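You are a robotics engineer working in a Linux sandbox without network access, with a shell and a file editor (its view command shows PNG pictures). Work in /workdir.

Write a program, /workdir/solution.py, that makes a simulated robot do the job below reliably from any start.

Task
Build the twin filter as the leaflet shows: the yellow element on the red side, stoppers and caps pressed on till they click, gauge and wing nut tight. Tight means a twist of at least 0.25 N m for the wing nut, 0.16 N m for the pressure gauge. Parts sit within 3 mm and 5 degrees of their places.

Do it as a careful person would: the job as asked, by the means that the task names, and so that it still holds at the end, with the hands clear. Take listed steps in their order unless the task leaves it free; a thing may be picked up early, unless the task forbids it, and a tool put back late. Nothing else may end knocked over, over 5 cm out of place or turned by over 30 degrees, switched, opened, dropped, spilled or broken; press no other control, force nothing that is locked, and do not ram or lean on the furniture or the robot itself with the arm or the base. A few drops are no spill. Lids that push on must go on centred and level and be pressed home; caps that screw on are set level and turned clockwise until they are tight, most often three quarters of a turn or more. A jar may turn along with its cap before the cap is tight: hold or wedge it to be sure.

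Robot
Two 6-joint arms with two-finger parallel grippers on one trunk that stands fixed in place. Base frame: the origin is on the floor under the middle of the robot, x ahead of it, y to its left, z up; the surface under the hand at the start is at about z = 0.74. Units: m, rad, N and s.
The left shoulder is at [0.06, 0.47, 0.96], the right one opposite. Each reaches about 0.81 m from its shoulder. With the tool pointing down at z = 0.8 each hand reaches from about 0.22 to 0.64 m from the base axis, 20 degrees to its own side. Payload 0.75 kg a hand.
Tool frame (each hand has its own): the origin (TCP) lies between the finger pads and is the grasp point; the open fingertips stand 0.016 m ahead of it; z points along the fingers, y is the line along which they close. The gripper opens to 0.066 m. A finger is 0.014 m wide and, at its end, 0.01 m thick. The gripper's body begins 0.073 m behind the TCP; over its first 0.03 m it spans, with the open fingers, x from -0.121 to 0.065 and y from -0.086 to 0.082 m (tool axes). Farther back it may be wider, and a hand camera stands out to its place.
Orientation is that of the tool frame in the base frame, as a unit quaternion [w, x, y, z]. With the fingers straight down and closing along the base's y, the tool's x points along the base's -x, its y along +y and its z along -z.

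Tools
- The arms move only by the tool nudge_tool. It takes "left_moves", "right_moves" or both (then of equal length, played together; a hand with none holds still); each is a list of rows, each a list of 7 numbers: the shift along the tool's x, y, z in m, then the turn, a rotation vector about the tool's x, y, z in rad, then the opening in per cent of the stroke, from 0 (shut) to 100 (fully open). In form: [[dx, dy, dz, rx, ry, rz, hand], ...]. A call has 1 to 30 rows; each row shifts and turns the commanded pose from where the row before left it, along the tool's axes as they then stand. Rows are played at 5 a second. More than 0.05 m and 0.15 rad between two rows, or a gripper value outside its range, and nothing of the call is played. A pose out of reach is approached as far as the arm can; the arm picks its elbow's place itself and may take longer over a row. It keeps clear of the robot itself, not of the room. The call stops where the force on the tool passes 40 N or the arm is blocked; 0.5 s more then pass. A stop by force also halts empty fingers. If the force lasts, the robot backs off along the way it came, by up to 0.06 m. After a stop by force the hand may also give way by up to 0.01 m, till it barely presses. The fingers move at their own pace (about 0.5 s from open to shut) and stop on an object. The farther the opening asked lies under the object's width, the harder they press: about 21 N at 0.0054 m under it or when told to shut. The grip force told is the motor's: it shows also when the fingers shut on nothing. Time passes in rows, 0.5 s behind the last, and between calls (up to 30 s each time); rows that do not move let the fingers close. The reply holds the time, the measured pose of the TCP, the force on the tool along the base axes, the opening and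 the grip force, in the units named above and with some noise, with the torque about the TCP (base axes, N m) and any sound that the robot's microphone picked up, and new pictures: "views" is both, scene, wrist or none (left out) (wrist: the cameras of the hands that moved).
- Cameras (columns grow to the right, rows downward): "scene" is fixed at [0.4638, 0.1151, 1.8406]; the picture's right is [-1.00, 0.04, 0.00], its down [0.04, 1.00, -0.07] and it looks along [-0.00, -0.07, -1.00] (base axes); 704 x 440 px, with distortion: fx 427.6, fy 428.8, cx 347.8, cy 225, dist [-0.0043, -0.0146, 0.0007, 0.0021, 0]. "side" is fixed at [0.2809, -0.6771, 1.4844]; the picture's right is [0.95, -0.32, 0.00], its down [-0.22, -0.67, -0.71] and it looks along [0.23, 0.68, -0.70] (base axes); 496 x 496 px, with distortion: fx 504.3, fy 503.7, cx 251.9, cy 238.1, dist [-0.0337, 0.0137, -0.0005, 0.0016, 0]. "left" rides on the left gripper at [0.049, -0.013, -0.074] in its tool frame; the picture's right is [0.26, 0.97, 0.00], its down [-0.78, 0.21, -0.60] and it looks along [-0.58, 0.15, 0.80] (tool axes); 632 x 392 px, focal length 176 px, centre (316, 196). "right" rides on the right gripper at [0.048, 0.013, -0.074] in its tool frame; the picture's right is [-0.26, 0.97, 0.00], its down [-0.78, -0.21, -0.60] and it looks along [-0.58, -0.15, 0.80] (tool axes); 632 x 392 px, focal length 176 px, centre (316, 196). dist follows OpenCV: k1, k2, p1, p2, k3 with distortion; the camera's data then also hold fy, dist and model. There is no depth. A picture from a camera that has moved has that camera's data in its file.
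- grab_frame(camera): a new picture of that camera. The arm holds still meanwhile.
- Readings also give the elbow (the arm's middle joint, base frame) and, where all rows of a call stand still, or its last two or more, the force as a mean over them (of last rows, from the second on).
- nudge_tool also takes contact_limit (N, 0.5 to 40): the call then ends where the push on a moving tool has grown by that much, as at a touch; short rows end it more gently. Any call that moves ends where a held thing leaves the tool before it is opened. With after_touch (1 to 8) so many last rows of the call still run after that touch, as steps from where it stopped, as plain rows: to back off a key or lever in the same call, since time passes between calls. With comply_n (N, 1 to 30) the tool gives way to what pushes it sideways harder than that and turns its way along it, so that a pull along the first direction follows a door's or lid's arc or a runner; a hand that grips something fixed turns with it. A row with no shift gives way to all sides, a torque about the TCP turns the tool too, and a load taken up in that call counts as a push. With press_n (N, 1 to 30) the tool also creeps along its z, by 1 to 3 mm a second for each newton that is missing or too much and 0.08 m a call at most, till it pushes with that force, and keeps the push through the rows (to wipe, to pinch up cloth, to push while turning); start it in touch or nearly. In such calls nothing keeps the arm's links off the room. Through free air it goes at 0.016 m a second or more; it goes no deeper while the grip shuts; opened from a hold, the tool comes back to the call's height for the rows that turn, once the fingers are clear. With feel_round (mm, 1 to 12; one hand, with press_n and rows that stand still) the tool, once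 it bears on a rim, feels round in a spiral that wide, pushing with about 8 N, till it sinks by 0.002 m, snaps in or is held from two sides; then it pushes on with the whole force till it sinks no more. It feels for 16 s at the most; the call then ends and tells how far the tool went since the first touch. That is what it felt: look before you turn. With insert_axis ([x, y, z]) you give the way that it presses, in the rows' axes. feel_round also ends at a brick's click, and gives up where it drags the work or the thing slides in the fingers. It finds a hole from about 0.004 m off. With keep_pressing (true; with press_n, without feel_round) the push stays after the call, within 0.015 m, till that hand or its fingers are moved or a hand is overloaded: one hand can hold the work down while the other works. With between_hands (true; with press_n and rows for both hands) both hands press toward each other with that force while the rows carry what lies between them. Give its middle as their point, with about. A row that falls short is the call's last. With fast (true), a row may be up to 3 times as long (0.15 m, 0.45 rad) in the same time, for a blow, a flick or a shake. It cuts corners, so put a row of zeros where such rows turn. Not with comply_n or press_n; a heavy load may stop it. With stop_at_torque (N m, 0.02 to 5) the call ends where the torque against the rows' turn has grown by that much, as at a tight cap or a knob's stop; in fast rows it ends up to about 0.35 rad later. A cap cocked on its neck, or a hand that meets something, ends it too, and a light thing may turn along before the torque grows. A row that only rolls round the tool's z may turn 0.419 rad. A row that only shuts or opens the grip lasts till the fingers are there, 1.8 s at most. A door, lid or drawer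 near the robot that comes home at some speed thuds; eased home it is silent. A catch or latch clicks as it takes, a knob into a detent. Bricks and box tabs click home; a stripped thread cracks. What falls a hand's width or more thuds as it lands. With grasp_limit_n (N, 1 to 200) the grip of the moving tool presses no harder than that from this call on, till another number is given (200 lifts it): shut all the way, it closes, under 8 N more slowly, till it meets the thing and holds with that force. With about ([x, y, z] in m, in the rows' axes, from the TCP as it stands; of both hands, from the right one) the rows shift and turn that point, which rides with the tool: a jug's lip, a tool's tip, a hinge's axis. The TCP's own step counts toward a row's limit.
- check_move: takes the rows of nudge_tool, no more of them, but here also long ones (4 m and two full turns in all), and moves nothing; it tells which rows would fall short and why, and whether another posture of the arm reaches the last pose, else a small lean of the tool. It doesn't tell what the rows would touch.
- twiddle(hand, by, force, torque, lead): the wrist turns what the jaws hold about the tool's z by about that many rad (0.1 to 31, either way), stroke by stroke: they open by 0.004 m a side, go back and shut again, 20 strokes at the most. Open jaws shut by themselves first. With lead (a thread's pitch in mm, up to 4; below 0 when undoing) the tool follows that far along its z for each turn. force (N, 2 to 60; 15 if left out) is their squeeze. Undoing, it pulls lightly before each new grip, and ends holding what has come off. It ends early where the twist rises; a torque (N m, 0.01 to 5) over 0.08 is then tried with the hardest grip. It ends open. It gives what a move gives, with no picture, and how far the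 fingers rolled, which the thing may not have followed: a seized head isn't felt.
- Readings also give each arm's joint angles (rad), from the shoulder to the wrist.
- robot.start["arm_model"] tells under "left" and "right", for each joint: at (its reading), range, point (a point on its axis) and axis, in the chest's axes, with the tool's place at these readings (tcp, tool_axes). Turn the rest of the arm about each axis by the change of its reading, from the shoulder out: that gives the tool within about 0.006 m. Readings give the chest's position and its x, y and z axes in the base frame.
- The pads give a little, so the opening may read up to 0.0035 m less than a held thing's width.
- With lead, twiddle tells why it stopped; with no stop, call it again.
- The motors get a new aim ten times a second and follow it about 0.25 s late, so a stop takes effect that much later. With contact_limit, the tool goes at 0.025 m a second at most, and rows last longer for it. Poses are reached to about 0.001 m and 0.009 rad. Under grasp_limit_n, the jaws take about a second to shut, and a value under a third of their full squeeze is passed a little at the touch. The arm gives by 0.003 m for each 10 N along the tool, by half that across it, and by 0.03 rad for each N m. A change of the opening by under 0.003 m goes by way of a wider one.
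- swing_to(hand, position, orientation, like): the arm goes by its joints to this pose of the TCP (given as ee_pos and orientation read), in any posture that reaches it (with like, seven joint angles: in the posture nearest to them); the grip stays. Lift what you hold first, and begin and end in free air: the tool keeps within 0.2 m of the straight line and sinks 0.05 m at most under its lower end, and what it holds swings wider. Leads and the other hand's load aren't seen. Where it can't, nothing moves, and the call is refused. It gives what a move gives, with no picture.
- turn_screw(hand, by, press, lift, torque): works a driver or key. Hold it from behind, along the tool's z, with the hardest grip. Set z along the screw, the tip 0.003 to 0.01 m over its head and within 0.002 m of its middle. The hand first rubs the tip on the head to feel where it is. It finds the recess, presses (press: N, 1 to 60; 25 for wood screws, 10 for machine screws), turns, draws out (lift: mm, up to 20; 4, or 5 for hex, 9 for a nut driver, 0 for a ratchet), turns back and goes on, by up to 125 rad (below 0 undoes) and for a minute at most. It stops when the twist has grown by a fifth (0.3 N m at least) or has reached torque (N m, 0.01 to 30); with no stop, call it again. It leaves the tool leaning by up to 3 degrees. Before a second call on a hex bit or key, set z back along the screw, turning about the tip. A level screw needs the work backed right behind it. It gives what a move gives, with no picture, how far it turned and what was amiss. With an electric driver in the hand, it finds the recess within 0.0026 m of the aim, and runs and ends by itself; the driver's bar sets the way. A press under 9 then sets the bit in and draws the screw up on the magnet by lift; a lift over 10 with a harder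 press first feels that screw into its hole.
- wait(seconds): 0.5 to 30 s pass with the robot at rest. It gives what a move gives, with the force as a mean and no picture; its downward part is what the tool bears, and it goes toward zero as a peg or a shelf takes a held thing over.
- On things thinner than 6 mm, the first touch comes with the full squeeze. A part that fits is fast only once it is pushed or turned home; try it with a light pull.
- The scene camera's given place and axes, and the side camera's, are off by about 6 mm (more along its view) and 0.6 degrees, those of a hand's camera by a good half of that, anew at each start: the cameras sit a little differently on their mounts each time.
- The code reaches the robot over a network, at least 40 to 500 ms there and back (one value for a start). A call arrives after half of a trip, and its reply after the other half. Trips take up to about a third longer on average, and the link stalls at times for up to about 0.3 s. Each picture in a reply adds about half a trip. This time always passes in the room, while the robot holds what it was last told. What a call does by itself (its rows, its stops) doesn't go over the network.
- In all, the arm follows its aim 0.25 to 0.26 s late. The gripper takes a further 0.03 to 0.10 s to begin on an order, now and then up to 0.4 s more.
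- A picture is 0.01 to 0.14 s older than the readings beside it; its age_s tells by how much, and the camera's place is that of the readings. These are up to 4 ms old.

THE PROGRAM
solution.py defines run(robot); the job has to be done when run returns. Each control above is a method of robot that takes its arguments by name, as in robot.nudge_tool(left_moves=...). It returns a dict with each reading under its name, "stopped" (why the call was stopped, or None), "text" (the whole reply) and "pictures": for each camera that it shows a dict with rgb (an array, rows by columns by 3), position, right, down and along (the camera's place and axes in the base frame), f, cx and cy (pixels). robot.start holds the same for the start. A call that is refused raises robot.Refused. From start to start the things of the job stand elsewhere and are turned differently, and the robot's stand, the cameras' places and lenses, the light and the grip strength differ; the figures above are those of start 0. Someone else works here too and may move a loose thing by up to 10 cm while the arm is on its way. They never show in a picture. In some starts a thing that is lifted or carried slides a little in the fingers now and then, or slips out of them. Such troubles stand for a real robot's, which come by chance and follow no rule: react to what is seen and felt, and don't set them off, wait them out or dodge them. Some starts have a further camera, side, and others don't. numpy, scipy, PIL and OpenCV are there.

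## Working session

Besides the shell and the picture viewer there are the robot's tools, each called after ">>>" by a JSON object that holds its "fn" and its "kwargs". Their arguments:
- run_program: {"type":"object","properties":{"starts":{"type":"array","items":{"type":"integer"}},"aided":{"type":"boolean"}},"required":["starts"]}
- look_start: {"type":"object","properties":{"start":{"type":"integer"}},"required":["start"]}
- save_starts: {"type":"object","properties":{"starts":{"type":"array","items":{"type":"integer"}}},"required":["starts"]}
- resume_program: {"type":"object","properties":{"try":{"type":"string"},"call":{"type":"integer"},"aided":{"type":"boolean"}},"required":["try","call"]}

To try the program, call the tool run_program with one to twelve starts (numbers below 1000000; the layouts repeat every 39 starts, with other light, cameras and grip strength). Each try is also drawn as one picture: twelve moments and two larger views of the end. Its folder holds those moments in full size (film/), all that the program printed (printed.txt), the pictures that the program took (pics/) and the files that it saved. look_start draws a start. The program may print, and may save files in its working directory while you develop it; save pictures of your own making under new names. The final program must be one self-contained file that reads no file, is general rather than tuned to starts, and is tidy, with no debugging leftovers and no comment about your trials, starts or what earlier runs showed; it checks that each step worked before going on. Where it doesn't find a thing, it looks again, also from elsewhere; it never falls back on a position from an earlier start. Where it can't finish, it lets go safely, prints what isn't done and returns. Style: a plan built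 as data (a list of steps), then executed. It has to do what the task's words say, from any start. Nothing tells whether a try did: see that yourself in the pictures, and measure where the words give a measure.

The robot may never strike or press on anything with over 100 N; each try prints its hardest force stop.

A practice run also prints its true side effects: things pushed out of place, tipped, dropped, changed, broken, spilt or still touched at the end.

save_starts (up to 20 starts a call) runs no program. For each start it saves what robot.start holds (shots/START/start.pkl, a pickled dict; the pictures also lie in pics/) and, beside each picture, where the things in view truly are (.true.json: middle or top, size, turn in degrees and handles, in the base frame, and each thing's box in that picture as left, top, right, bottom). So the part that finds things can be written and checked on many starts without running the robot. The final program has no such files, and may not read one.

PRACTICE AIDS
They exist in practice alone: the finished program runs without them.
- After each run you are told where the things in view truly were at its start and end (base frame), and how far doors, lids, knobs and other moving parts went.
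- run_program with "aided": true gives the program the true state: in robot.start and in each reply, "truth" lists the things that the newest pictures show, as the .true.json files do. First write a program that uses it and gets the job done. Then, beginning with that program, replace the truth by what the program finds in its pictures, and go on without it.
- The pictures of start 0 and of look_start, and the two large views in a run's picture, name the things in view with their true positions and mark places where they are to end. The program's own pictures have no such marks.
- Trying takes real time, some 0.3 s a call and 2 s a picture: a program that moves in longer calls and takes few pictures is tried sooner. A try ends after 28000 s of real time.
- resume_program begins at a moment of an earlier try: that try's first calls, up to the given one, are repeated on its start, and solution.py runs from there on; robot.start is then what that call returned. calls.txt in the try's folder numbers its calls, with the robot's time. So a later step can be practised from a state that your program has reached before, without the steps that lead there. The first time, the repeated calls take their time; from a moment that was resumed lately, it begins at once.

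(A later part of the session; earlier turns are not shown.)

```bash
cd /workdir; cat src/h_grasps.py src/i_cell.py
```

```text
from g_calibration import *  #dev


# ---------------------------------------------------------------- choosing grasps

PAD = np.array([3.7, 0.0, 10.6]) * MM
TIP_CORNERS = np.array([[-4.2, 0, 5.2], [4.8, 0, 5.2]]) * MM
LEANS = np.arange(-180, 180, 10) * DEG
AZIMUTHS = np.arange(0, 360, 15) * DEG
GAPE = 13 * MM


@lru_cache(None)
def grasp_table(kind):
    """Tool poses in the part's frame, by grip, lean and azimuth, and each grip's width and cost."""
    table = []
    for grip in kind.grips:
        azimuths = AZIMUTHS if kind.round else grip.azimuth + np.array([0, math.pi])
        axes = pointing(azimuths, LEANS[:, None])
        below = (-axes[..., 2, :] @ TIP_CORNERS.T).max(-1).clip(4.2 * MM)
        pads = turns(2, azimuths)[..., 0] * grip.along * MM + (grip.tips * MM + below)[..., None] * UP
        table.append(frames(pads - axes @ PAD, axes))
    return np.array(table)


def levelled(kind, pose):
    """The same resting part, right way up if it is reversible, its y level if it is round."""
    if kind.reversible and pose[2, 2] < 0:
        pose = pose @ frame(UP * kind.height * MM, np.diag([1.0, -1, -1]))
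    if kind.round and tilt(pose) > 1 * DEG:
        pose = pose @ frame(axes=rot_z(heading(pose[2, :2])))
    return pose


def load_balls(kind, held):
    """A held part as balls in the tool frame."""
    points = kind.shape.points
    return np.c_[apply(held, points[::max(1, len(points) // 50)]), np.full(len(points[::max(1, len(points) // 50)]), 3 * MM)]


def rate_stands(space, tools, opening, way, rises):
    """What it costs to have the tool at each pose and at these distances from it along the way.

    Poses out of reach or in collision cost infinitely much; tight or awkward ones cost more.
    """
    arm, shape = space.arm, tools.shape[:-2]
    tools, costs = tools.reshape(-1, 4, 4), np.full(int(np.prod(shape)), np.inf)
    ways = np.broadcast_to(way, shape + (3,)).reshape(-1, 3)
    poses = np.repeat(tools[None], len(rises) + 1, 0)
    poses[1:, :, :3, 3] += np.array(rises)[:, None, None] * ways
    joints = arm.solve(poses)
    room = arm.room(joints).min(0)
    good = np.flatnonzero((room > 0) & (tools[:, 2, 2] < 0.05) & (np.abs(np.diff(joints, axis=0)).max((0, 2)) < 1))
    if len(good):
        good = good[space.clearance(joints[0, good], opening) > -0.2 * MM]
    if len(good):
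        gaps = space.clearance(joints[1:, good].reshape(-1, 6), opening).reshape(len(rises), -1).min(0)
        end = joints[0, good]
        awkward = (0.6 * np.arccos(-tools[good, 2, 2]) + 0.25 * end[:, 3] ** 2 + 0.03 * end[:, 5] ** 2
                   + 1.5 * np.exp(-room[good] / 0.12) + 1.5 * np.exp(-(end[:, 4] - JOINT_LOW[4]) / 0.2))
        costs[good] = np.where(gaps > 1.2 * MM, awkward + 8 * np.exp(-gaps / (2.2 * MM)), np.inf)
    return costs.reshape(shape)


def gape(grip):
    return min(STROKE, grip.width * MM + GAPE)


def rate_picks(space, kind, pose):
    """The cost of each grasp of the table on a part that rests at this pose."""
    costs = []
    for grip, tools in zip(kind.grips, grasp_table(kind)):
        top = (kind.height - grip.tips + 20) * MM
        costs.append(grip.cost + rate_stands(space, pose @ tools, gape(grip), UP, (5 * MM, top / 2, top)))
    return np.array(costs)


def rate_placings(space, step, seat, hand_in_part, width):
    """Tool poses that hold the part on its seat, by how it is turned, and their costs."""
    spins = np.array([0, math.pi]) if step.kind is YOKE else AZIMUTHS
    tools = seat @ frames(np.zeros(3), turns(2, spins)) @ hand_in_part[..., None, :, :]
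    top = (max(step.mouth, step.clear) + 12) * MM
    rises = np.linspace(5 * MM, top, math.ceil(top / 0.03) + 1)
    raised = frames(tools[..., :3, 3] + UP * 2 * MM, tools[..., :3, :3])
    return tools, rate_stands(space, raised, min(STROKE, width + 8 * MM), UP, rises)


def stroke_runs(arm, tools, costs):
    """For each spin, by how many steps the tool can go on clockwise from there, half a turn at most."""
    joints = arm.solve(tools)
    linked = np.isfinite(costs + np.roll(costs, 1, -1)) & (np.abs(joints - np.roll(joints, 1, -2)).max(-1) < 0.6)
    steps = np.array([np.roll(linked, step, -1) for step in range(len(AZIMUTHS) // 2)])
    return np.cumprod(steps, 0).sum(0)
from h_grasps import *  #dev


# ---------------------------------------------------------------- the work place

PARKED = np.array([0.6, -0.6, 1.9, 0, 1.75, 0])
CLUTTER = Shape(slabs=[(box(150, 900, -900, 900), 700, 935)], pitch=300)


def upright(pose):
    return frame((*pose[:2, 3], TABLE), rot_z(heading(pose[:3, 0])))


def turned_cov(pose, cov):
    """A twist covariance given along the pose's axes, along the base axes."""
    axes = np.kron(np.eye(2), pose[:3, :3])
    return axes @ cov @ axes.T


class Cell:
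    """What the robot knows of its work place, and the moves and looks that keep it up to date."""

    def __init__(self, robot):
        self.robot = robot
        self.arms = [Arm(robot, side) for side in SIDES]
        self.base, self.calibration, self.fixtures, self.parts = None, None, [], []

    def other(self, arm):
        return self.arms[1 - self.arms.index(arm)]

    def bodies(self, skip=()):
        parts = [part for part in self.parts if part not in skip and all(part is not arm.part for arm in self.arms)]
        return [(BASE, self.base)] + self.fixtures + [(part.kind.shape, part.pose) for part in parts]

    def space(self, arm, skip=()):
        return Space(arm, self.other(arm), self.bodies(skip))

    def move_base(self, pose):
        self.base = upright(pose)
        for part in self.parts:
            if part.on_base is not None:
                part.pose = self.base @ part.on_base

    def go(self, arm, joints):
        load = load_balls(arm.part.kind, arm.held) if arm.part else None
        arm.follow(self.space(arm).route(joints, max(arm.opening, arm.jaws), load))

    def parked(self, arm):
        return PARKED * (-arm.signs[0], 1, 1, 1, 1, 1)

    def park(self, arm):
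        if np.abs(arm.joints - self.parked(arm)).max() > 0.1:
            self.go(arm, self.parked(arm))

    def look(self, arm):
        """A picture from the hand's camera, placed by the calibration."""
        arm.stay(views="wrist")
        picture = Picture(arm.reply["pictures"][arm.side])
        picture.pose = arm.pose @ arm.mount
        picture.screens = [(finger_shape(round(arm.opening * 500)), arm.pose)]
        return picture

    def screens(self, picture, shape, pose, arm=None):
        """The known bodies that may hide some of this one in the picture."""
        eye = picture.pose[:3, 3]
        bodies = self.bodies() + ([(arm.part.kind.shape, arm.pose @ arm.held)] if arm and arm.part else [])
        way, found = apply(pose, shape.middle) - eye, list(picture.screens)
        for other, other_pose in bodies:
            towards = apply(other_pose, other.middle) - eye
            angles = np.arcsin(np.clip([shape.reach / norm(way), other.reach / norm(towards)], 0, 1))
            itself = other is shape and norm(way - towards) < 0.6 * shape.reach
            if not itself and norm(turn_between(way, towards)) < angles.sum():
                found.append((other, other_pose))
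        return found

    def calibrate(self, arm, count=8):
        """Shows the base to the hand's camera in the postures that teach the most."""
        calibration, rng, base = self.calibration, np.random.default_rng(0), self.base
        origins = np.c_[base[:2, 3] + rng.uniform(-0.3, 0.3, (1500, 2)), rng.uniform(0.97, 1.06, 1500)]
        azimuths, rolls = rng.uniform(-math.pi, math.pi, (2, 1500))
        stands = arm.solve(frames(origins, pointing(azimuths, rng.uniform(0, 55 * DEG, 1500)) @ turns(2, rolls)))
        stands = stands[(arm.room(stands) > 0.1) & (np.abs(stands[:, 3]) < 1.3)]
        stands = stands[self.space(arm).clearance(stands, STROKE) > 0.02]
        marks = apply(base, np.array([(x, y, 25) for x in (-100, 0, 100) for y in (-50, 50)]) * MM)
        stands = [joints for joints in stands if self.sees(arm, joints, marks).sum() >= len(marks) - 1]
        taken = 0
        for attempt in range(min(2 * count, len(stands))):
            merits = [calibration.gain(arm, joints) - 0.6 * np.abs(joints - arm.joints).max() for joints in stands]
            self.go(arm, stands.pop(int(np.argmax(merits))))
            picture = self.look(arm)
            cov = 1.5 * calibration.doubt(arm) + spread(2, 0.4)
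            fit = locate(picture, BASE, calibration.base, cov, picture.screens, tries=4000 if taken < 3 else 800)
            fit = refine([picture], BASE, fit.pose, fit.pose, spread(20, 5), picture.screens, (0.9, 0.6))
            self.robot.say(arm.side, 'cal score %.2f %d' % (fit.score, fit.count), tw(offset(calibration.base, fit.pose)))  #dev
            if fit.score > 0.42:
                calibration.add(arm, fit)
                taken += 1
            if taken == count:
                return
        raise Trouble(f"the {arm.side} hand's camera does not see the base well enough")

    @staticmethod
    def sees(arm, joints, points):
        """Which of the points the hand's camera would see past its open fingers."""
        local = apply(inverse(arm.linkage.forward(joints)), points)
        seen = apply(inverse(arm.mount), local)
        inside = (np.abs(seen[:, :2]) < (1.5, 0.95) * seen[:, 2:]).all(1) & (seen[:, 2] > 0.05)
        return inside & ~finger_shape(33).hides(local, arm.mount[:3, 3])

    def survey(self):
        """Finds the base and the fixtures from above and calibrates both arms on the base."""
        for arm in self.arms:
            arm.follow(Space.between(arm.joints, self.parked(arm), 0.04))
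        picture = Picture(self.robot.grab_frame(camera="scene")["pictures"]["scene"])
        if "side" in self.robot.start["pictures"]: self.robot.grab_frame(camera="side")  #dev
        seen = scan(picture, BASE, (0.24, 0.66, -0.36, 0.36)).pose
        facing = (-120 * DEG, -60 * DEG)
        fixtures = [(shape, scan(picture, shape, area, facing, 4).pose) for shape, area in (
            (LEAFLET, (0.54, 0.88, -0.3, 0.3)), (BOARDS[0], (0.24, 0.56, 0.08, 0.48)), (BOARDS[1], (0.24, 0.56, -0.48, -0.08)))]
        self.base = upright(seen)
        self.fixtures = [(LEAFLET, upright(fixtures[0][1])), (CLUTTER, np.eye(4))]
        self.calibration = Calibration(self.arms, self.base)
        for arm in self.arms:
            self.calibrate(arm)
            self.park(arm)
        self.base = self.calibration.base
        self.fixtures = [(shape, upright(self.base @ inverse(seen) @ pose)) for shape, pose in fixtures]
```

```bash
cd /workdir; cat dev/probe1.py dev/probe2.py dev/rig2.py; cat solution.py
```

```text
from rig2 import *
HELD=spread((1.5,.6,1.5),(1.2,3,1.2))
class W:
    def __init__(s,cell): s.cell=cell;s.say=cell.robot.say
    def choose(s,step):
        c=s.cell;seat=c.base@frame(np.array(step.place)*MM);res=[]
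        for a in c.arms:
            o=c.other(a);keep=o.read;o.read=c.parked(o)-o.offsets;S=c.space(a);o.read=keep
            pl=np.array([rate_placings(S,step,seat,tb[:,0],g.width*MM)[1].min(-1) for g,tb in zip(step.kind.grips,grasp_table(step.kind))])
            for p in c.parts:
                if p.kind is step.kind and p.on_base is None:
                    p.pose=levelled(p.kind,p.pose);res.append(((rate_picks(S,p.kind,p.pose).min(-1)+pl).min(),a,p,pl))
        return min(res,key=lambda r:r[0])
    def best(s,arm,part,wanted,stay):
        k=part.kind;costs=rate_picks(s.cell.space(arm),k,part.pose)+wanted[...,None];tools=part.pose@grasp_table(k)
        if stay: costs=costs+2*np.linalg.norm(tools[...,:3,:3]-arm.pose[:3,:3],axis=(-1,-2))
        i=np.unravel_index(costs.argmin(),costs.shape)
        if not np.isfinite(costs[i]): raise Trouble('no grasp')
        s.say('  grasp',i[0],'lean %.0f az %d cost %.1f'%(LEANS[i[1]]/DEG,i[2],costs[i]));return k.grips[i[0]],tools[i]
    def reach(s,arm,pose):
        c=s.cell;path=arm.line(pose);load=load_balls(arm.part.kind,arm.held) if arm.part else None
        if len(path)<12 and arm.room(path).min()>-.03 and c.space(arm).clearance(path,max(arm.opening,arm.jaws),load).min()>2*MM: arm.follow(path[::-3][::-1])
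        else: c.go(arm,arm.solve(pose))
    def sight(s,arm,part):
        c=s.cell;pic=c.look(arm);k=part.kind;cov=part.cov+spread((1.2,1.2,.3),(.2,.2,.1))
        f=locate(pic,k.shape,part.pose,cov,c.screens(pic,k.shape,part.pose),tries=1200)
        s.say('  sight %.2f %d'%(f.score,f.count),tw(offset(part.pose,f.pose)),'sd',np.sqrt(np.diag(f.cov))[:3]*1e3)
        if f.score<.25: raise Trouble('part not seen')
        part.pose,part.cov=f.pose,f.cov+spread(.4,.15)
    def pick(s,arm,part,wanted):
        c=s.cell;k=part.kind
        for stage,rise in enumerate((.04,.008)):
            grip,tool=s.best(arm,part,wanted,stage>0);arm.jaws=gape(grip);over=(k.height-grip.tips)*MM
            for r in np.linspace(rise,min(rise,.018),3):
                q=arm.solve(shifted(tool,UP*(over+r)))
                if arm.room(q)>0 and c.space(arm).clearance(q[None],arm.jaws)[0]>3*MM: break
            s.reach(arm,shifted(tool,UP*(over+r)));s.sight(arm,part)
        grip,tool=s.best(arm,part,wanted,True);arm.jaws=gape(grip)
        s.reach(arm,shifted(tool,UP*(over+.004)));m1=arm.settle(shifted(tool,UP*(over+.004)),1.5*MM,PAD,3)
        arm.glide(shifted(tool,UP*2*MM),free=False);e1=tw(offset(tool,arm.pose));arm.glide(tool,free=False)
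        s.say('  at grasp miss %.1f'%(m1*1e3),e1,tw(offset(tool,arm.pose)))
        arm.grip(0,grasp_limit_n=200);arm.stay(2)
        plan=inverse(tool)@part.pose;got=inverse(arm.pose)@part.pose;at=frame(PAD)@inverse(frame())
        x=offset(frame(PAD),got@inverse(plan)@frame(PAD))*(1,0,1,0,1,0);arm.held=nudged(frame(PAD),x)@frame(-PAD)@plan;arm.part=part
        s.say('  gripped %.1f force %.1f'%(arm.opening*1e3,arm.reply[arm.side+'_grasp_force']))
        arm.glide(shifted(arm.pose,UP*.03));s.see_held(arm,c.look(arm))
        if arm.opening<grip.width*MM-.006: arm.part=None;raise Trouble('missed')
    def see_held(s,arm,pic):
        k=arm.part.kind;P=arm.pose@arm.held;L=lever(arm.held[:3,3]-PAD);cov=turned_cov(arm.pose,L@HELD@L.T)
        f=locate(pic,k.shape,P,cov,pic.screens,tries=800);new=inverse(arm.pose)@f.pose
        s.say('  held %.2f %d'%(f.score,f.count),tw(offset(arm.held,new)),'sd',np.sqrt(np.diag(f.cov))[:3]*1e3,'op %.1f'%(arm.opening*1e3));arm.held=new
    def see_seat(s,arm,step):
        c=s.cell;pic=c.look(arm);s.see_held(arm,pic)
        f=locate(pic,BASE,c.base,c.calibration.doubt(arm)+spread((2,2,.3),(.1,.1,.8)),c.screens(pic,BASE,c.base,arm),tries=600)
        s.say('  base %.2f %d'%(f.score,f.count),tw(offset(c.base,f.pose)),'sd',np.sqrt(np.diag(f.cov))[:3]*1e3);c.move_base(f.pose)
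        seat=f.pose@frame(np.array(step.place)*MM)
        if step.onto:
            o=min([p for p in c.parts if p.kind is step.onto and p.on_base is not None],key=lambda p:norm(p.pose[:2,3]-seat[:2,3]),default=None)
            if o:
                P=f.pose@o.on_base;g=locate(pic,o.kind.shape,P,spread((1,1,.7),(.8,.8,.1)),c.screens(pic,o.kind.shape,P,arm),tries=400)
                new=g.pose@inverse(P)@seat;s.say('  onto %.2f %d'%(g.score,g.count),tw(offset(seat,new)));seat=new
        return seat
    def goal(s,arm,seat,h):
        now=arm.pose@arm.held
        if arm.part.kind is YOKE: R=max((seat[:3,:3],seat[:3,:3]@rot_z(math.pi)),key=lambda R:R[:,0]@now[:3,0])
        else: R=rot(turn_between(now[:3,2],seat[:3,2]))@now[:3,:3]
        return frame(apply(seat,UP*h),R)@inverse(arm.held)
    def where(s,arm,seat):
        P=inverse(seat)@arm.pose@arm.held;return np.r_[P[:3,3]*1e3,tilt(P)/DEG]
    def log(s,arm,seat,step,what):
        w=np.linalg.solve(arm.linkage.jacobian(arm.joints).T,arm.lag()*STIFFNESS)
        s.say('   ',what,'at',s.where(arm,seat).round(1),'lag',(arm.lag()*1e3).round(),'w',w[:3].round(),w[3:].round(2),'op %.1f'%(arm.opening*1e3),rel_truth(s.cell,step.kind,step.place))
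    def bring(s,arm,step):
        c=s.cell;seat=c.base@frame(np.array(step.place)*MM)
        tools,costs=rate_placings(c.space(arm),step,seat,inverse(arm.held),arm.opening)
        if not np.isfinite(costs.min()): raise Trouble('no placing')
        j=costs.argmin()
        if step.way=='screw': j=s.stroke(arm,tools,costs)[0]
        top=max(step.mouth,step.clear)*MM;c.go(arm,arm.solve(shifted(tools[j],UP*(top+.012))))
        seat=s.see_seat(arm,step)
        if step.clear:
            arm.settle(s.goal(arm,seat,top+.005),2*MM,arm.held[:3,3],3);arm.glide(s.goal(arm,seat,step.mouth*MM+.008));seat=s.see_seat(arm,step)
        for _ in range(2):
            m=arm.settle(s.goal(arm,seat,step.mouth*MM+.004),.6*MM,arm.held[:3,3],4);seat=s.see_seat(arm,step);s.log(arm,seat,step,'hover')
            if norm(s.where(arm,seat)[:2])<.8: break
        return seat
    def stroke(s,arm,tools,costs):
        """start index and number of 15 deg steps of the longest clockwise run"""
        Q=arm.solve(tools);n=len(Q);best=(0,0)
        for j in range(n):
            m=0
            while np.isfinite(costs[j]) and m<13 and np.isfinite(costs[(j-m-1)%n]) and np.abs(Q[(j-m)%n]-Q[(j-m-1)%n]).max()<.6: m+=1
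            if m>best[1]: best=(j,m)
        return best
    def push(s,arm,F,goal):
        r=(goal@arm.held)[:3,3]-goal[:3,3];f=-UP*F;return np.r_[f,np.cross(r,f)]
    def lower(s,arm,step,seat):
        for h in np.arange(step.mouth+1,-4,-3):
            arm.glide(s.goal(arm,seat,h*MM),free=False);s.log(arm,seat,step,'to %.0f'%h)
            if s.where(arm,seat)[2]>h+3.5: break
        return s.where(arm,seat)[2]
    def release(s,arm,step,seat):
        c=s.cell;part=arm.part;arm.follow([arm.joints],free=False);P=inverse(seat)@arm.pose@arm.held
        arm.grip(arm.opening+10*MM);s.log(arm,seat,step,'released');arm.part=None
        part.on_base=frame(np.array(step.place)*MM,rot_z(heading(P[:3,0])));part.pose=c.base@part.on_base
        arm.glide(shifted(arm.pose,UP*.03));c.look(arm);s.say('  DONE',step.name,rel_truth(c,step.kind,step.place))
    def do(s,step):
        c=s.cell;c.tag=step.name;cost,arm,part,pl=s.choose(step);s.say('STEP',step.name,arm.side,'%.1f'%cost)
        if not np.isfinite(cost): raise Trouble('not direct')
        c.park(c.other(arm));s.pick(arm,part,pl);seat=s.bring(arm,step);h=s.lower(arm,step,seat)
        if step.way=='press':
            n=len(arm.heard)
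            for F in (5,10,15,20,25,30):
                g=s.goal(arm,seat,s.where(arm,seat)[2]*MM);arm.follow([arm.solve(g)],wrench=s.push(arm,F,g));s.log(arm,seat,step,'F %d'%F)
                if 'click' in arm.reply['text']: break
        if step.way=='screw': s.screw(arm,step,seat)
        s.release(arm,step,seat)
    def screw(s,arm,step,seat,strokes=8):
        c=s.cell;part=arm.part
        for n in range(strokes):
            g=s.goal(arm,seat,s.where(arm,seat)[2]*MM);S=c.space(arm)
            tools=np.array([seat@frame(axes=rot_z(-a))@inverse(seat)@g for a in np.arange(37)*5*DEG]);Q=arm.solve(tools)
            ok=(arm.room(Q)>-.02)&(S.clearance(Q,arm.opening+.012)>1*MM)&(np.abs(np.diff(Q,axis=0,prepend=Q[:1])).max(1)<.3);m=len(ok) if ok.all() else ok.argmin()
            s.say('  stroke',n,(m-1)*5,'deg');tight=False
            for i in range(0,m,4):
                arm.follow(Q[max(0,i-3):i+1],wrench=s.push(arm,4,g));behind=offset(tools[i],arm.pose)[5]/DEG
                s.log(arm,seat,step,'turn %d behind %.1f tq %.2f'%(i*5,behind,arm.reply[arm.side+'_ft_torque'][2]))
                if behind>6: tight=True;break
            if tight or n==strokes-1: return
            arm.follow([arm.joints],free=False);arm.grip(arm.opening+12*MM);arm.follow(Q[:i+1][::-2] if i%2==0 else Q[:i+1][::-1]);arm.settle(g,1*MM,PAD,2);arm.grip(0);arm.stay(2)
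def main(robot,steps):
    cell=Cell(Proxy(robot));attach(cell);cell.survey();save_state(cell,'state.pkl');truth_parts(cell);w=W(cell)
    cell.robot.say('base vs truth',tw(offset(truth_pose(cell.robot.start['truth'][0]),cell.base)))
    for st in steps:
        try: w.do(st)
        except Trouble as e:
            w.say('TROUBLE',e);print(st.name,e)
            for a in cell.arms:
                if a.part: print('holding');return
from probe1 import *
TIGHT=spread((1.2,.6,1.2),(.7,.8,.7));LOOSE=spread((3,.6,3),(1.2,8,1.2))
class W2(W):
    def see_held(s,arm,pic):
        if not hasattr(arm,'prior') or arm.prior[0] is not arm.part: arm.prior=(arm.part,arm.held)
        k=arm.part.kind;H=arm.prior[1];P=arm.pose@H;L=lever(H[:3,3]-PAD)
        f,g=[locate(pic,k.shape,P,turned_cov(arm.pose,L@C@L.T),pic.screens,keep=2,tries=n) for C,n in((TIGHT,300),(LOOSE,800))]
        s.say('  held %.2f/%.2f %d'%(f.score,g.score,f.count),tw(offset(H,inverse(arm.pose)@f.pose)),'loose',tw(offset(H,inverse(arm.pose)@g.pose)),'op %.1f'%(arm.opening*1e3))
        if g.score>f.score+.08: f=g;arm.prior=(arm.part,inverse(arm.pose)@g.pose);s.say('  SLIP')
        arm.held=inverse(arm.pose)@f.pose
    def bring(s,arm,step):
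        c=s.cell;seat=c.base@frame(np.array(step.place)*MM)
        tools,costs=rate_placings(c.space(arm),step,seat,inverse(arm.held),arm.opening)
        if not np.isfinite(costs.min()): raise Trouble('no placing')
        if step.way=='screw': costs=costs-.5*stroke_runs(arm,tools,costs)
        j=costs.argmin()
        top=max(step.mouth,step.clear)*MM;c.go(arm,arm.solve(shifted(tools[j],UP*(top+.012))))
        seat=s.see_seat(arm,step)
        if step.clear:
            arm.settle(s.goal(arm,seat,top+.005),2*MM,arm.held[:3,3],3);s.log(arm,seat,step,'top');arm.glide(s.goal(arm,seat,step.mouth*MM+.010));seat=s.see_seat(arm,step)
        return seat
    def lower(s,arm,step,seat):
        land={'lay':1.5,'press':4,'screw':step.mouth-2}[step.way]
        for attempt in range(5):
            for h in (7,4.5,2.5,2.5,2.5):
                arm.glide(s.goal(arm,seat,(step.mouth+h)*MM));s.log(arm,seat,step,'hover')
                if h==4.5: seat=s.see_seat(arm,step)
                if h==2.5 and norm(s.where(arm,seat)[:2])<.7: break
            for h in np.arange(step.mouth-.5,-4,-3):
                arm.glide(s.goal(arm,seat,h*MM),free=False);s.log(arm,seat,step,'to %.0f'%h)
                if s.where(arm,seat)[2]>h+2.5: break
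            if s.where(arm,seat)[2]<land: return seat
            s.say('  STUCK');seat=s.see_seat(arm,step);s.log(arm,seat,step,'stuck')
            if s.where(arm,seat)[2]<land or attempt==2: return seat
            arm.glide(shifted(arm.pose,UP*(step.mouth+7-s.where(arm,seat)[2])*MM),free=False)
        return seat
    def do(s,step):
        c=s.cell;c.tag=step.name;cost,arm,part,pl=s.choose(step);s.say('STEP',step.name,arm.side,'%.1f'%cost)
        if not np.isfinite(cost): raise Trouble('not direct')
        c.park(c.other(arm));s.pick(arm,part,pl);seat=s.bring(arm,step);seat=s.lower(arm,step,seat)
        if step.way=='press':
            n=len(arm.heard);g=s.goal(arm,seat,s.where(arm,seat)[2]*MM)
            for F in (4,7,10,13,16,19,22):
                arm.follow([arm.solve(g)],wrench=s.push(arm,F,g));s.log(arm,seat,step,'F %d'%F)
                if arm.heard[n:]: break
        if step.way=='screw': s.screw(arm,step,seat)
        s.release(arm,step,seat)
    def screw(s,arm,step,seat):
        c=s.cell;part=arm.part;k=step.kind;turned=0;h0=s.where(arm,seat)[2]*MM;tight=False
        for n in range(30):
            P=arm.pose@arm.held;g=s.goal(arm,seat,(inverse(seat)@P)[2,3]);S=c.space(arm)
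            tools=np.array([seat@frame(axes=rot_z(-a))@inverse(seat)@g for a in np.arange(37)*5*DEG]);Q=arm.solve(tools)
            ok=(arm.room(Q)>-.02)&(S.clearance(Q,arm.opening+.008)>.5*MM)&(np.abs(np.diff(Q,axis=0,prepend=Q[:1])).max(1)<.3);m=len(ok) if ok.all() else ok.argmin()
            fine=tight or 'fine' in s.__dict__
            def ang(): return wrap(heading(g[:3,1])-heading(arm.pose[:3,1])-1.5)+1.5
            if not fine:
                try: arm.follow(Q[:m],wrench=s.push(arm,4,g),stop_at_torque=.25)
                except Stopped as e: s.say('  STOP',e);tight=True
                s.log(arm,seat,step,'stroke %d %d deg got %.1f tq %.2f'%(n,(m-1)*5,ang()/DEG,arm.reply[arm.side+'_ft_torque'][2]))
            if tight:
                hi=0
                for i in range(max(0,int(ang()/DEG/5)),m):
                    arm.follow(Q[i:i+1],wrench=s.push(arm,s.F,g));b=i*5-ang()/DEG
                    s.log(arm,seat,step,'fine %d behind %.1f tq %.2f'%(i*5,b,arm.reply[arm.side+'_ft_torque'][2]))
                    hi+=b>2.5
                    if hi>6: return
                s.count=getattr(s,'count',0)+1
                if s.count>2: return
            turned+=ang();P=arm.pose@arm.held;yaw=heading((inverse(seat)@P)[:3,0])
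            arm.follow([arm.joints],free=False);arm.grip(arm.opening+12*MM);arm.part=None
            part.on_base=frame(np.array(step.place)*MM+UP*max(0,h0-turned/2/math.pi*1.4*MM),rot_z(yaw));part.pose=c.base@part.on_base
            pic=c.look(arm);f=locate(pic,BASE,c.base,c.calibration.doubt(arm)+spread((2,2,.3),(.1,.1,1)),c.screens(pic,BASE,c.base,arm),tries=600);c.move_base(f.pose)
            seat=f.pose@frame(np.array(step.place)*MM);P=f.pose@part.on_base
            f2=locate(pic,k.shape,P,spread((.5,.5,2),(.3,.3,.1 if k.round else 8)),c.screens(pic,k.shape,P,arm),tries=600)
            s.say('  regrip base %.2f part %.2f'%(f.score,f2.score),tw(offset(P,f2.pose)),'h %.1f'%((inverse(seat)@f2.pose)[2,3]*1e3))
            P=nudged(P,offset(P,f2.pose)*(0,0,1,0,0,1));part.pose=P;part.on_base=inverse(f.pose)@P
            S=c.space(arm,[part]);best=None
            for grip,tb in zip(k.grips,grasp_table(k)):
                T=P@frames(np.zeros(3),turns(2,AZIMUTHS))@tb[:,0][:,None];co=grip.cost+rate_stands(S,T,min(STROKE,grip.width*MM+.010),UP,(.005,.02));r=stroke_runs(arm,T,co)
                sc=co-.6*r+.5*np.abs(LEANS-LEANS[np.abs(tb[:,0,2,2]-arm.pose[2,2]).argmin()])[:,None]*0
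                if not k.round: sc[:,np.arange(24)%12!=0]=np.inf
                i=np.unravel_index(sc.argmin(),sc.shape)
                if best is None or sc[i]<best[0]: best=(sc[i],grip,T[i],r[i],LEANS[i[0]])
            _,grip,T,r,lean=best;s.say('  next grip',grip.width,'run',r*15,'lean %.0f'%(lean/DEG))
            over=(k.height-grip.tips+6)*MM;arm.glide(shifted(arm.pose,UP*over));arm.jaws=gape(grip)
            c.go(arm,arm.solve(shifted(T,UP*over)));arm.settle(shifted(T,UP*(over-.003)),1.5*MM,PAD,2);arm.glide(T,free=False);arm.grip(0);arm.stay(2)
            arm.part=part;arm.held=inverse(T)@P;s.say('  regripped %.1f'%(arm.opening*1e3),tw(offset(T,arm.pose)))
def main(robot,steps,F=4):
    cell=Cell(Proxy(robot));attach(cell);cell.survey();save_state(cell,'state.pkl');truth_parts(cell);w=W2(cell);w.F=F
    cell.robot.say('base vs truth',tw(offset(truth_pose(cell.robot.start['truth'][0]),cell.base)))
    for st in steps:
        try: w.do(st)
        except Trouble as e:
            w.say('TROUBLE',e);print(st.name,e)
            for a in cell.arms:
                if a.part: print('holding');return
"""development rig for the real Cell"""
import sys; sys.path[:0]=['/workdir/dev','/workdir/src']
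import os
os.environ.setdefault('OPENBLAS_NUM_THREADS','1')
import builtins,pickle,time,traceback
import numpy as np
builtins.tw=lambda x:np.r_[x[:3]*1e3,x[3:]*180/np.pi]
from rig import Proxy,readlog,unpack,truth_pose
from i_cell import *
K={k.name:k for k in KINDS}
def attach(cell):
    r=cell.robot;cell.tag=''
    r.ctx=lambda:dict(tag=cell.tag,base=cell.base,**{a.side:dict(read=a.read,off=a.offsets,mount=a.mount,root=a.linkage.root,cmd=a.command,sense=a.sense,op=a.opening,jaws=a.jaws,held=a.held,part=a.part and cell.parts.index(a.part),play=(a.play.terms.copy(),a.play.cov.copy())) for a in cell.arms},parts=[(p.kind.name,p.pose,p.cov,p.on_base) for p in cell.parts])
def save_state(cell,path):
    idx=lambda s:0 if s is LEAFLET else 1+BOARDS.index(s)
    c=cell.calibration
    pickle.dump(dict(fix=[(idx(s),T) for s,T in cell.fixtures],cal=(c.first,c.values,c.cov,[(cell.arms.index(v[0]),*v[1:]) for v in c.views])),open(path,'wb'))
def restore(cell,run,n):
    """state of the cell as it was when call n+1 of that run was about to be made"""
    L=None
    with open(f'/workdir/runs/{run}/log.pkl','rb') as f:
        while True:
            e=pickle.load(f)
            if e['n']==n: break
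    x=e['ctx'];S=pickle.load(open(f'/workdir/runs/{run}/state.pkl','rb'))
    cell.fixtures=[((LEAFLET,*BOARDS)[i],T) for i,T in S['fix']];cell.base=x['base']
    c=cell.calibration=Calibration(cell.arms,S['cal'][0]);c.values,c.cov=S['cal'][1:3];c.views=[(cell.arms[v[0]],*v[1:]) for v in S['cal'][3]]
    cell.parts=[Part(K[k],*r) for k,*r in x['parts']]
    for a in cell.arms:
        d=x[a.side];a.offsets,a.mount,a.linkage,a.command,a.sense,a.jaws,a.held=d['off'],d['mount'],Linkage(d['root']),d['cmd'],d['sense'],d['jaws'],d['held']
        a.part=None if d['part'] is None else cell.parts[d['part']];a.play.terms,a.play.cov=d['play']
def truth_parts(cell):
    T=cell.robot.truth;fix=cell.base@inverse(truth_pose(T[0]));fix=frame(cell.base[:3,3]-truth_pose(T[0])[:3,3])
    for t in T[1:]:
        k=K[t['name']];P=truth_pose(t);cov=spread((4,4,.8),(.4,.4,.1 if k.round else 3))
        if t['tilt']: P=frame(np.array(t['centre'])-UP*k.height*MM/2,P[:3,:3]);cov=spread(3,(t['tilt'],t['tilt'],.1 if k.round else 3))
        cell.parts.append(Part(k,fix@P,cov))
def rel_truth(cell,kind,place):
    """true centre of the nearest part of that kind, on the base, less its final place (mm)"""
    T=cell.robot.truth;b=[t for t in T if t['name']=='filter base']
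    if b: cell._tb=b[0]
    B=truth_pose(cell._tb);c=[(apply(inverse(B),t['centre'])*1e3-np.array(place)-(0,0,kind.height/2),t) for t in T if t['name']==kind.name]
    if not c: return 'not in view'
    d,t=min(c,key=lambda x:norm(x[0]));return f"true {d.round(1)} tilt {t['tilt']} yaw {t['yaw']} base {cell._tb['centre'][:2]} {cell._tb['yaw']}"
import sys; sys.path.insert(0,'/workdir/dev')
from probe2 import *
def run(robot):
    k=int(os.getcwd().split('start')[-1])
    main(robot,PLAN[:1] if k in (26,31) else PLAN[3:],4 if k in (26,25) else 12)
```

```bash
cd /workdir; cat dev/rig.py; ls runs; wc -l runs/010_start*/log.txt; grep -E "STEP|grasp|TROUBLE|STUCK|SLIP|DONE|heard|gripped" runs/010_start65/log.txt | cut -c1-170
```

```text
"""development rig: logging proxy + minimal cell"""
import sys; sys.path[:0]=['/workdir/dev','/workdir/src']
import os
os.environ.setdefault('OPENBLAS_NUM_THREADS','1')
from g_calibration import *
import pickle,time
np.set_printoptions(precision=2,suppress=True,linewidth=200)
def tw(x): return np.r_[x[:3]*1e3,x[3:]/DEG]
class Proxy:
    def __init__(s,robot):
        s._r=robot;s.start=robot.start;s.Refused=robot.Refused;s.n=0;s.f=open('log.pkl','wb');s.t=open('log.txt','w');s.ctx=lambda:{};s.truth=robot.start.get('truth');s.now=0
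        s._dump('start',{},robot.start)
    def _dump(s,name,k,r):
        r=dict(r)
        if 'pictures' in r: r['pictures']={c:{**{a:b for a,b in p.items() if a!='rgb'},'png':cv2.imencode('.png',np.ascontiguousarray(p['rgb'][:,:,::-1]))[1]} for c,p in r['pictures'].items()}
        pickle.dump(dict(n=s.n,call=name,args=k,reply=r,ctx=s.ctx()),s.f);s.f.flush()
    def say(s,*a):
        print(f'[{s.n} {s.now:.0f}s]',*a,file=s.t,flush=True)
    def __getattr__(s,name):
        fn=getattr(s._r,name)
        def call(**k):
            r=fn(**k);s.n+=1;s.now=r.get('t',s.now)
            if r.get('truth'): s.truth=r['truth']
            s._dump(name,k,r)
            ex=[l for l in r['text'].split('\n') if not l.startswith(('left_','right_','chest','t:','stops so far','truth')) and 'joints allow' not in l and name!='grab_frame']
            if ex: s.say('TEXT',[e[:200] for e in ex])
            return r
        return call
def readlog(run):
    out=[]
    with open(f'/workdir/runs/{run}/log.pkl','rb') as f:
        while True:
            try: out.append(pickle.load(f))
            except (EOFError,pickle.UnpicklingError): return out
def unpack(p): return {**p,'rgb':cv2.imdecode(p['png'],1)[:,:,::-1].copy()}
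def truth_pose(t): return frame([t['centre'][0],t['centre'][1],t['foot_top_z'][0]],rot_z(t['yaw']*DEG))
PARK=np.array([0.6,-0.6,1.9,0,1.75,0])
class Cell0:
    def __init__(s,robot):
        s.robot=Proxy(robot);s.say=s.robot.say;s.arms={h:Arm(s.robot,h) for h in SIDES};s.bodies=[];s.tag=''
        s.robot.ctx=lambda:dict(tag=s.tag,**{h:dict(read=a.read,off=a.offsets,mount=a.mount,root=a.linkage.root,cmd=a.command,sense=a.sense,op=a.opening) for h,a in s.arms.items()})
    def other(s,arm): return [a for a in s.arms.values() if a is not arm][0]
    def space(s,arm,skip=()): return Space(arm,s.other(arm),[b for b in s.bodies if not any(b is k for k in skip)])
    def go(s,arm,q,load=None): arm.follow(s.space(arm).route(q,max(arm.opening,arm.jaws),load))
    def park(s,arm): s.go(arm,PARK*(1 if arm.side=='left' else -1,1,1,1,1,1))
    def look(s,arm):
        pic=Picture(s.robot.grab_frame(camera=arm.side)['pictures'][arm.side]);pic.pose=arm.pose@arm.mount
        return pic,[(finger_shape(round(arm.opening*500)),arm.pose)]
    def startup(s,n=7):
        for a in s.arms.values():
            q=PARK*(1 if a.side=='left' else -1,1,1,1,1,1);a.follow(s.space(a).between(a.joints,q,.04))
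        s.tag='fixed';pic=Picture(s.robot.grab_frame(camera='scene')['pictures']['scene'])
        if 'side' in s.robot.start['pictures']: s.robot.grab_frame(camera='side')
        f=scan(pic,BASE,(.24,.66,-.36,.36));base=frame([*f.pose[:2,3],TABLE],rot_z(heading(f.pose[:3,0])));del pic
        s.say('base',f.score,tw(offset(base,f.pose)))
        cal=s.cal=Calibration(s.arms.values(),base);rng=np.random.default_rng(0)
        roof=(Shape(slabs=[(box(150,900,-900,900),700,935),(box(660,900,-900,900),700,1150)],pitch=300),np.eye(4));s.bodies=[roof]
        s.tag='cal'
        for arm in s.arms.values():
            N=1500;sh=arm.linkage.shoulder
            P=np.c_[base[:2,3]+rng.uniform(-.3,.3,(N,2)),rng.uniform(.97,1.06,N)]
            R=pointing(rng.uniform(-np.pi,np.pi,N),rng.uniform(0,55*DEG,N))@turns(2,rng.uniform(-np.pi,np.pi,N))
            Q=arm.solve(frames(P,R));Q=Q[(arm.room(Q)>.1)&(np.abs(Q[:,3])<1.3)];Q=Q[s.space(arm).clearance(Q,STROKE)>.02]
            ok=[]
            key=apply(base,np.array([(x,y,25) for x in(-100,0,100) for y in(-50,50)])*MM)
            for q in Q:
                T=arm.linkage.forward(q);C=T@arm.mount;L=apply(inverse(C),key)
                ok.append((L[:,2]>.05).all() and (np.abs(L[:,:2]/L[:,2:])<(1.5,.95)).all() and finger_shape(33).hides(apply(inverse(T),key),arm.mount[:3,3]).sum()<=1)
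            Q=Q[ok];s.say(arm.side,len(Q),'views')
            for i in range(n):
                g=np.array([cal.gain(arm,q)+(rng.uniform(0,3) if i>5 else 0)-0.6*np.abs(q-arm.joints).max() for q in Q]);j=g.argmax();q=Q[j];Q=np.delete(Q,j,0)
                s.go(arm,q);miss=(arm.joints-q)*1e3;pic,ot=s.look(arm);cov=cal.doubt(arm)*1.5+spread(2,.4)
                f=locate(pic,BASE,cal.base,cov,ot,tries=4000 if i<3 else 800);f=refine([pic],BASE,f.pose,f.pose,spread(20,5),ot,(0.9,0.6))
                e=tw(offset(cal.base,f.pose))
                if f.score>.42: cal.add(arm,f)
                s.say(arm.side,'gain %.1f'%g[j],'score %.2f %d'%(f.score,f.count),'err',e,'miss',miss.round())
            s.park(arm)
            s.say(arm.side,'off',arm.offsets/DEG,'mount',tw(cal.values[18*cal.arms.index(arm)+6:][:6]),'root',tw(cal.values[18*cal.arms.index(arm)+12:][:6]))
        s.base=cal.base
        if s.robot.start.get('truth'): s.say('base vs truth',tw(offset(truth_pose(s.robot.start['truth'][0]),s.base)))
        s.robot.ctx0=None
def recal(run,nviews=99):
    """offline calibration from a log; the world is tied to the true base pose"""
    L=readlog(run)
    class R: start=L[0]['reply']
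    arms={h:Arm(R,h) for h in SIDES};B=truth_pose(R.start['truth'][0]);cal=Calibration(arms.values(),B)
    cal.firmness[36:,36:]=np.diag([.3*MM,.3*MM,.3*DEG])**2;cal.firmness[36:,36:]=np.linalg.inv(cal.firmness[36:,36:]);cal.cov=np.linalg.inv(cal.firmness);cnt={h:0 for h in SIDES}
    for e in L:
        if e['call']=='grab_frame' and e['ctx']['tag']=='cal':
            h=e['args']['camera'];a=arms[h];a.read=e['ctx'][h]['read'];pic,ot=view_of(e,a)
            f=locate(pic,BASE,cal.base,cal.doubt(a)*1.5+spread(2,.4),ot,tries=3000 if cnt[h]<3 else 500);f=refine([pic],BASE,f.pose,f.pose,spread(20,5),ot,(0.9,0.6))
            if f.score>.5 and cnt[h]<nviews: cal.add(a,f)
            else: print(h,tw(offset(cal.base,f.pose)))
            cnt[h]+=1
    return L,arms,cal
def view_of(e,a):
    c=e['ctx'][a.side];T=a.linkage.forward(c['read']+a.offsets);pic=Picture(unpack(e['reply']['pictures'][a.side]));pic.pose=T@a.mount
    return pic,[(finger_shape(round(c['op']*500)),T)]
003_start3
005_start37
005_start9
006_start11
006_start3
006_start5
007_start11
007_start3
008_start11
008_start29
008_start3
008_start5
009_start25
009_start26
009_start33
010_start25
010_start26
010_start31
010_start33
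010_start65
    27 runs/010_start25/log.txt
   106 runs/010_start26/log.txt
   125 runs/010_start31/log.txt
   216 runs/010_start33/log.txt
   421 runs/010_start65/log.txt
   895 total
[49 183s] STEP lay a seal ring on the red side left 1.2
[49 183s]   grasp 0 lean -10 az 12 cost 1.2
[51 190s]   grasp 0 lean -10 az 12 cost 1.3
[53 193s]   grasp 0 lean -10 az 12 cost 1.2
[56 198s]   at grasp miss 1.1 [-1.56 -0.39  1.46 -0.06  0.47 -0.17] [-0.37 -0.12  0.2   0.11  0.11 -0.24]
[58 200s]   gripped 52.6 force 32.4
[77 233s]   STUCK
[92 255s]   STUCK
[105 274s]   STUCK
[110 283s]   DONE lay a seal ring on the red side true [-0.1  0.5 -0.3] tilt 0 yaw -161.0 base [0.331, 0.036] -102.0
[110 283s] STEP lay a seal ring on the blue side left 1.4
[110 283s]   grasp 0 lean 0 az 22 cost 1.4
[112 290s]   grasp 0 lean 0 az 22 cost 1.3
[114 293s] TROUBLE part not seen
[114 293s] STEP set the yellow element on the red side left 0.6
[114 293s]   grasp 0 lean 0 az 10 cost 0.6
[116 300s]   grasp 0 lean 0 az 10 cost 0.6
[118 304s]   grasp 0 lean 0 az 10 cost 0.6
[121 309s]   at grasp miss 1.0 [-0.99 -0.01  1.42  0.15  0.06  0.05] [-0.75 -0.25 -0.32  0.15  0.06  0.05]
[123 312s]   gripped 32.9 force 33.1
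[145 350s]   DONE set the yellow element on the red side true [-0.1  0.5  0.5] tilt 0 yaw 138.0 base [0.331, 0.036] -102.0
[145 350s] STEP set the white element on the blue side left 0.7
[145 350s]   grasp 0 lean 0 az 14 cost 0.7
[147 355s]   grasp 0 lean 0 az 14 cost 0.7
[149 359s]   grasp 0 lean 0 az 14 cost 0.7
[155 368s]   at grasp miss 1.5 [-0.03 -0.21  2.46  0.01 -0.2   0.34] [-0.55 -0.98 -0.18 -0.13  0.16 -0.12]
[157 371s]   gripped 32.8 force 33.4
[171 396s]   STUCK
[183 414s]   STUCK
[193 429s]   STUCK
[198 436s]   DONE set the white element on the blue side true [-0.6  0.5  0.5] tilt 0 yaw 77.0 base [0.331, 0.036] -102.0
[198 436s] STEP press a stopper into the yellow element left 0.5
[198 436s]   grasp 0 lean 0 az 6 cost 0.5
[200 444s]   grasp 0 lean 0 az 6 cost 0.5
[202 448s]   grasp 0 lean 0 az 6 cost 0.5
[206 454s]   at grasp miss 0.6 [ 0.45 -0.51  1.08 -0.01  0.22 -0.12] [ 1.23 -0.69  1.07 -0.06 -0.   -0.12]
[208 457s]   gripped 14.5 force 32.8
[223 483s] TEXT ['heard: snap']
[234 500s]   DONE press a stopper into the yellow element true [-0.1  0.5  0.5] tilt 0 yaw -147.0 base [0.331, 0.036] -102.0
[234 500s] STEP press a stopper into the white element left 0.8
[234 500s]   grasp 0 lean 0 az 3 cost 0.8
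[236 505s]   grasp 0 lean 0 az 3 cost 0.8
[238 508s]   grasp 0 lean 0 az 3 cost 0.8
[241 513s]   at grasp miss 0.5 [ 0.36  0.41  1.75  0.09  0.38 -0.13] [ 0.82  0.03  1.74 -0.02  0.24 -0.13]
[243 516s]   gripped 14.4 force 32.7
[257 540s] TEXT ['heard: snap']
[268 557s]   DONE press a stopper into the white element true [-0.6  0.5  0.5] tilt 0 yaw -161.0 base [0.331, 0.036] -102.0
[268 557s] STEP set a tube on the red side left 0.5
[268 557s]   grasp 0 lean 0 az 6 cost 0.5
[270 564s]   grasp 0 lean 0 az 6 cost 0.5
[272 568s]   grasp 0 lean 0 az 6 cost 0.5
[275 573s]   at grasp miss 0.8 [ 1.41 -0.22  3.55  0.17 -0.07 -0.27] [-0.21 -0.33 -0.71 -0.1  -0.07 -0.12]
[277 576s]   gripped 49.3 force 33.2
[299 614s]   DONE set a tube on the red side true [-0.1  0.5 -0.3] tilt 0 yaw -163.0 base [0.331, 0.036] -102.0
[299 614s] STEP set a tube on the blue side right 1.1
[301 623s]   grasp 0 lean 20 az 12 cost 1.1
[304 632s]   grasp 0 lean 20 az 12 cost 1.1
[306 636s]   grasp 0 lean 20 az 12 cost 1.1
[309 641s]   at grasp miss 0.7 [ 0.04  0.98  1.71 -0.03 -0.13  0.1 ] [ 0.67 -1.24 -0.24 -0.05  0.06 -0.1 ]
[311 644s]   gripped 49.3 force 32.5
[332 680s]   DONE set a tube on the blue side true [-0.4 -0.4 -5.3] tilt 0 yaw -117.0 base [0.331, 0.036] -102.0
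[332 680s] STEP put a lid on the red side right 1.3
[332 680s]   grasp 0 lean 20 az 19 cost 1.3
[334 686s]   grasp 0 lean 20 az 19 cost 1.3
[336 689s]   grasp 0 lean 20 az 19 cost 1.3
[342 699s]   at grasp miss 1.4 [-3.22  0.01 -1.17 -0.16  0.9  -0.15] [-2.85 -1.11 -4.21 -0.27  0.98 -0.05]
[344 702s]   gripped 52.9 force 32.6
[360 730s]   DONE put a lid on the red side true [-0.1  0.5  0.2] tilt 0 yaw 138.0 base [0.331, 0.036] -102.0
[360 730s] STEP put a lid on the blue side right 3.6
[360 730s]   grasp 0 lean 50 az 19 cost 3.6
[362 736s]   grasp 0 lean 50 az 19 cost 3.6
[364 740s]   grasp 0 lean 50 az 19 cost 3.6
[367 745s]   at grasp miss 1.4 [ 0.16 -0.7   2.88 -0.3   0.02  0.09] [ 1.04 -1.7   0.41 -0.3   0.09 -0.04]
[369 748s]   gripped 52.8 force 32.9
[388 783s]   DONE put a lid on the blue side true [-0.4 -0.4 -3.8] tilt 0 yaw -148.0 base [0.331, 0.036] -102.0
[388 783s] STEP lay the yoke over the rod and the lids right 1.0
[388 783s]   grasp 0 lean 10 az 0 cost 1.0
[390 791s]   grasp 0 lean 10 az 0 cost 1.1
[392 794s]   grasp 0 lean 10 az 0 cost 0.8
[396 800s]   at grasp miss 0.7 [ 0.81  0.85  3.12 -0.11 -0.24 -0.09] [ 0.38  0.68  1.24  0.01 -0.36 -0.06]
[398 803s]   gripped 25.8 force 32.9
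[409 824s]   STUCK
[417 836s]   STUCK
[425 847s]   STUCK
[430 855s]   DONE lay the yoke over the rod and the lids true [ 0.4 -0.3 -0.8] tilt 2 yaw 77.0 base [0.331, 0.036] -102.0
[430 855s] STEP screw on the wing nut right 0.9
[430 855s]   grasp 0 lean 10 az 1 cost 0.9
[432 862s]   grasp 0 lean 10 az 1 cost 1.0
[434 866s]   grasp 0 lean 10 az 1 cost 1.0
[439 873s]   at grasp miss 1.2 [0.73 0.72 3.15 0.21 0.02 0.11] [ 0.38  0.62 -0.05  0.2   0.02  0.19]
[441 876s]   gripped 46.7 force 33.0
[459 914s] TROUBLE the right arm cannot reach that far
```

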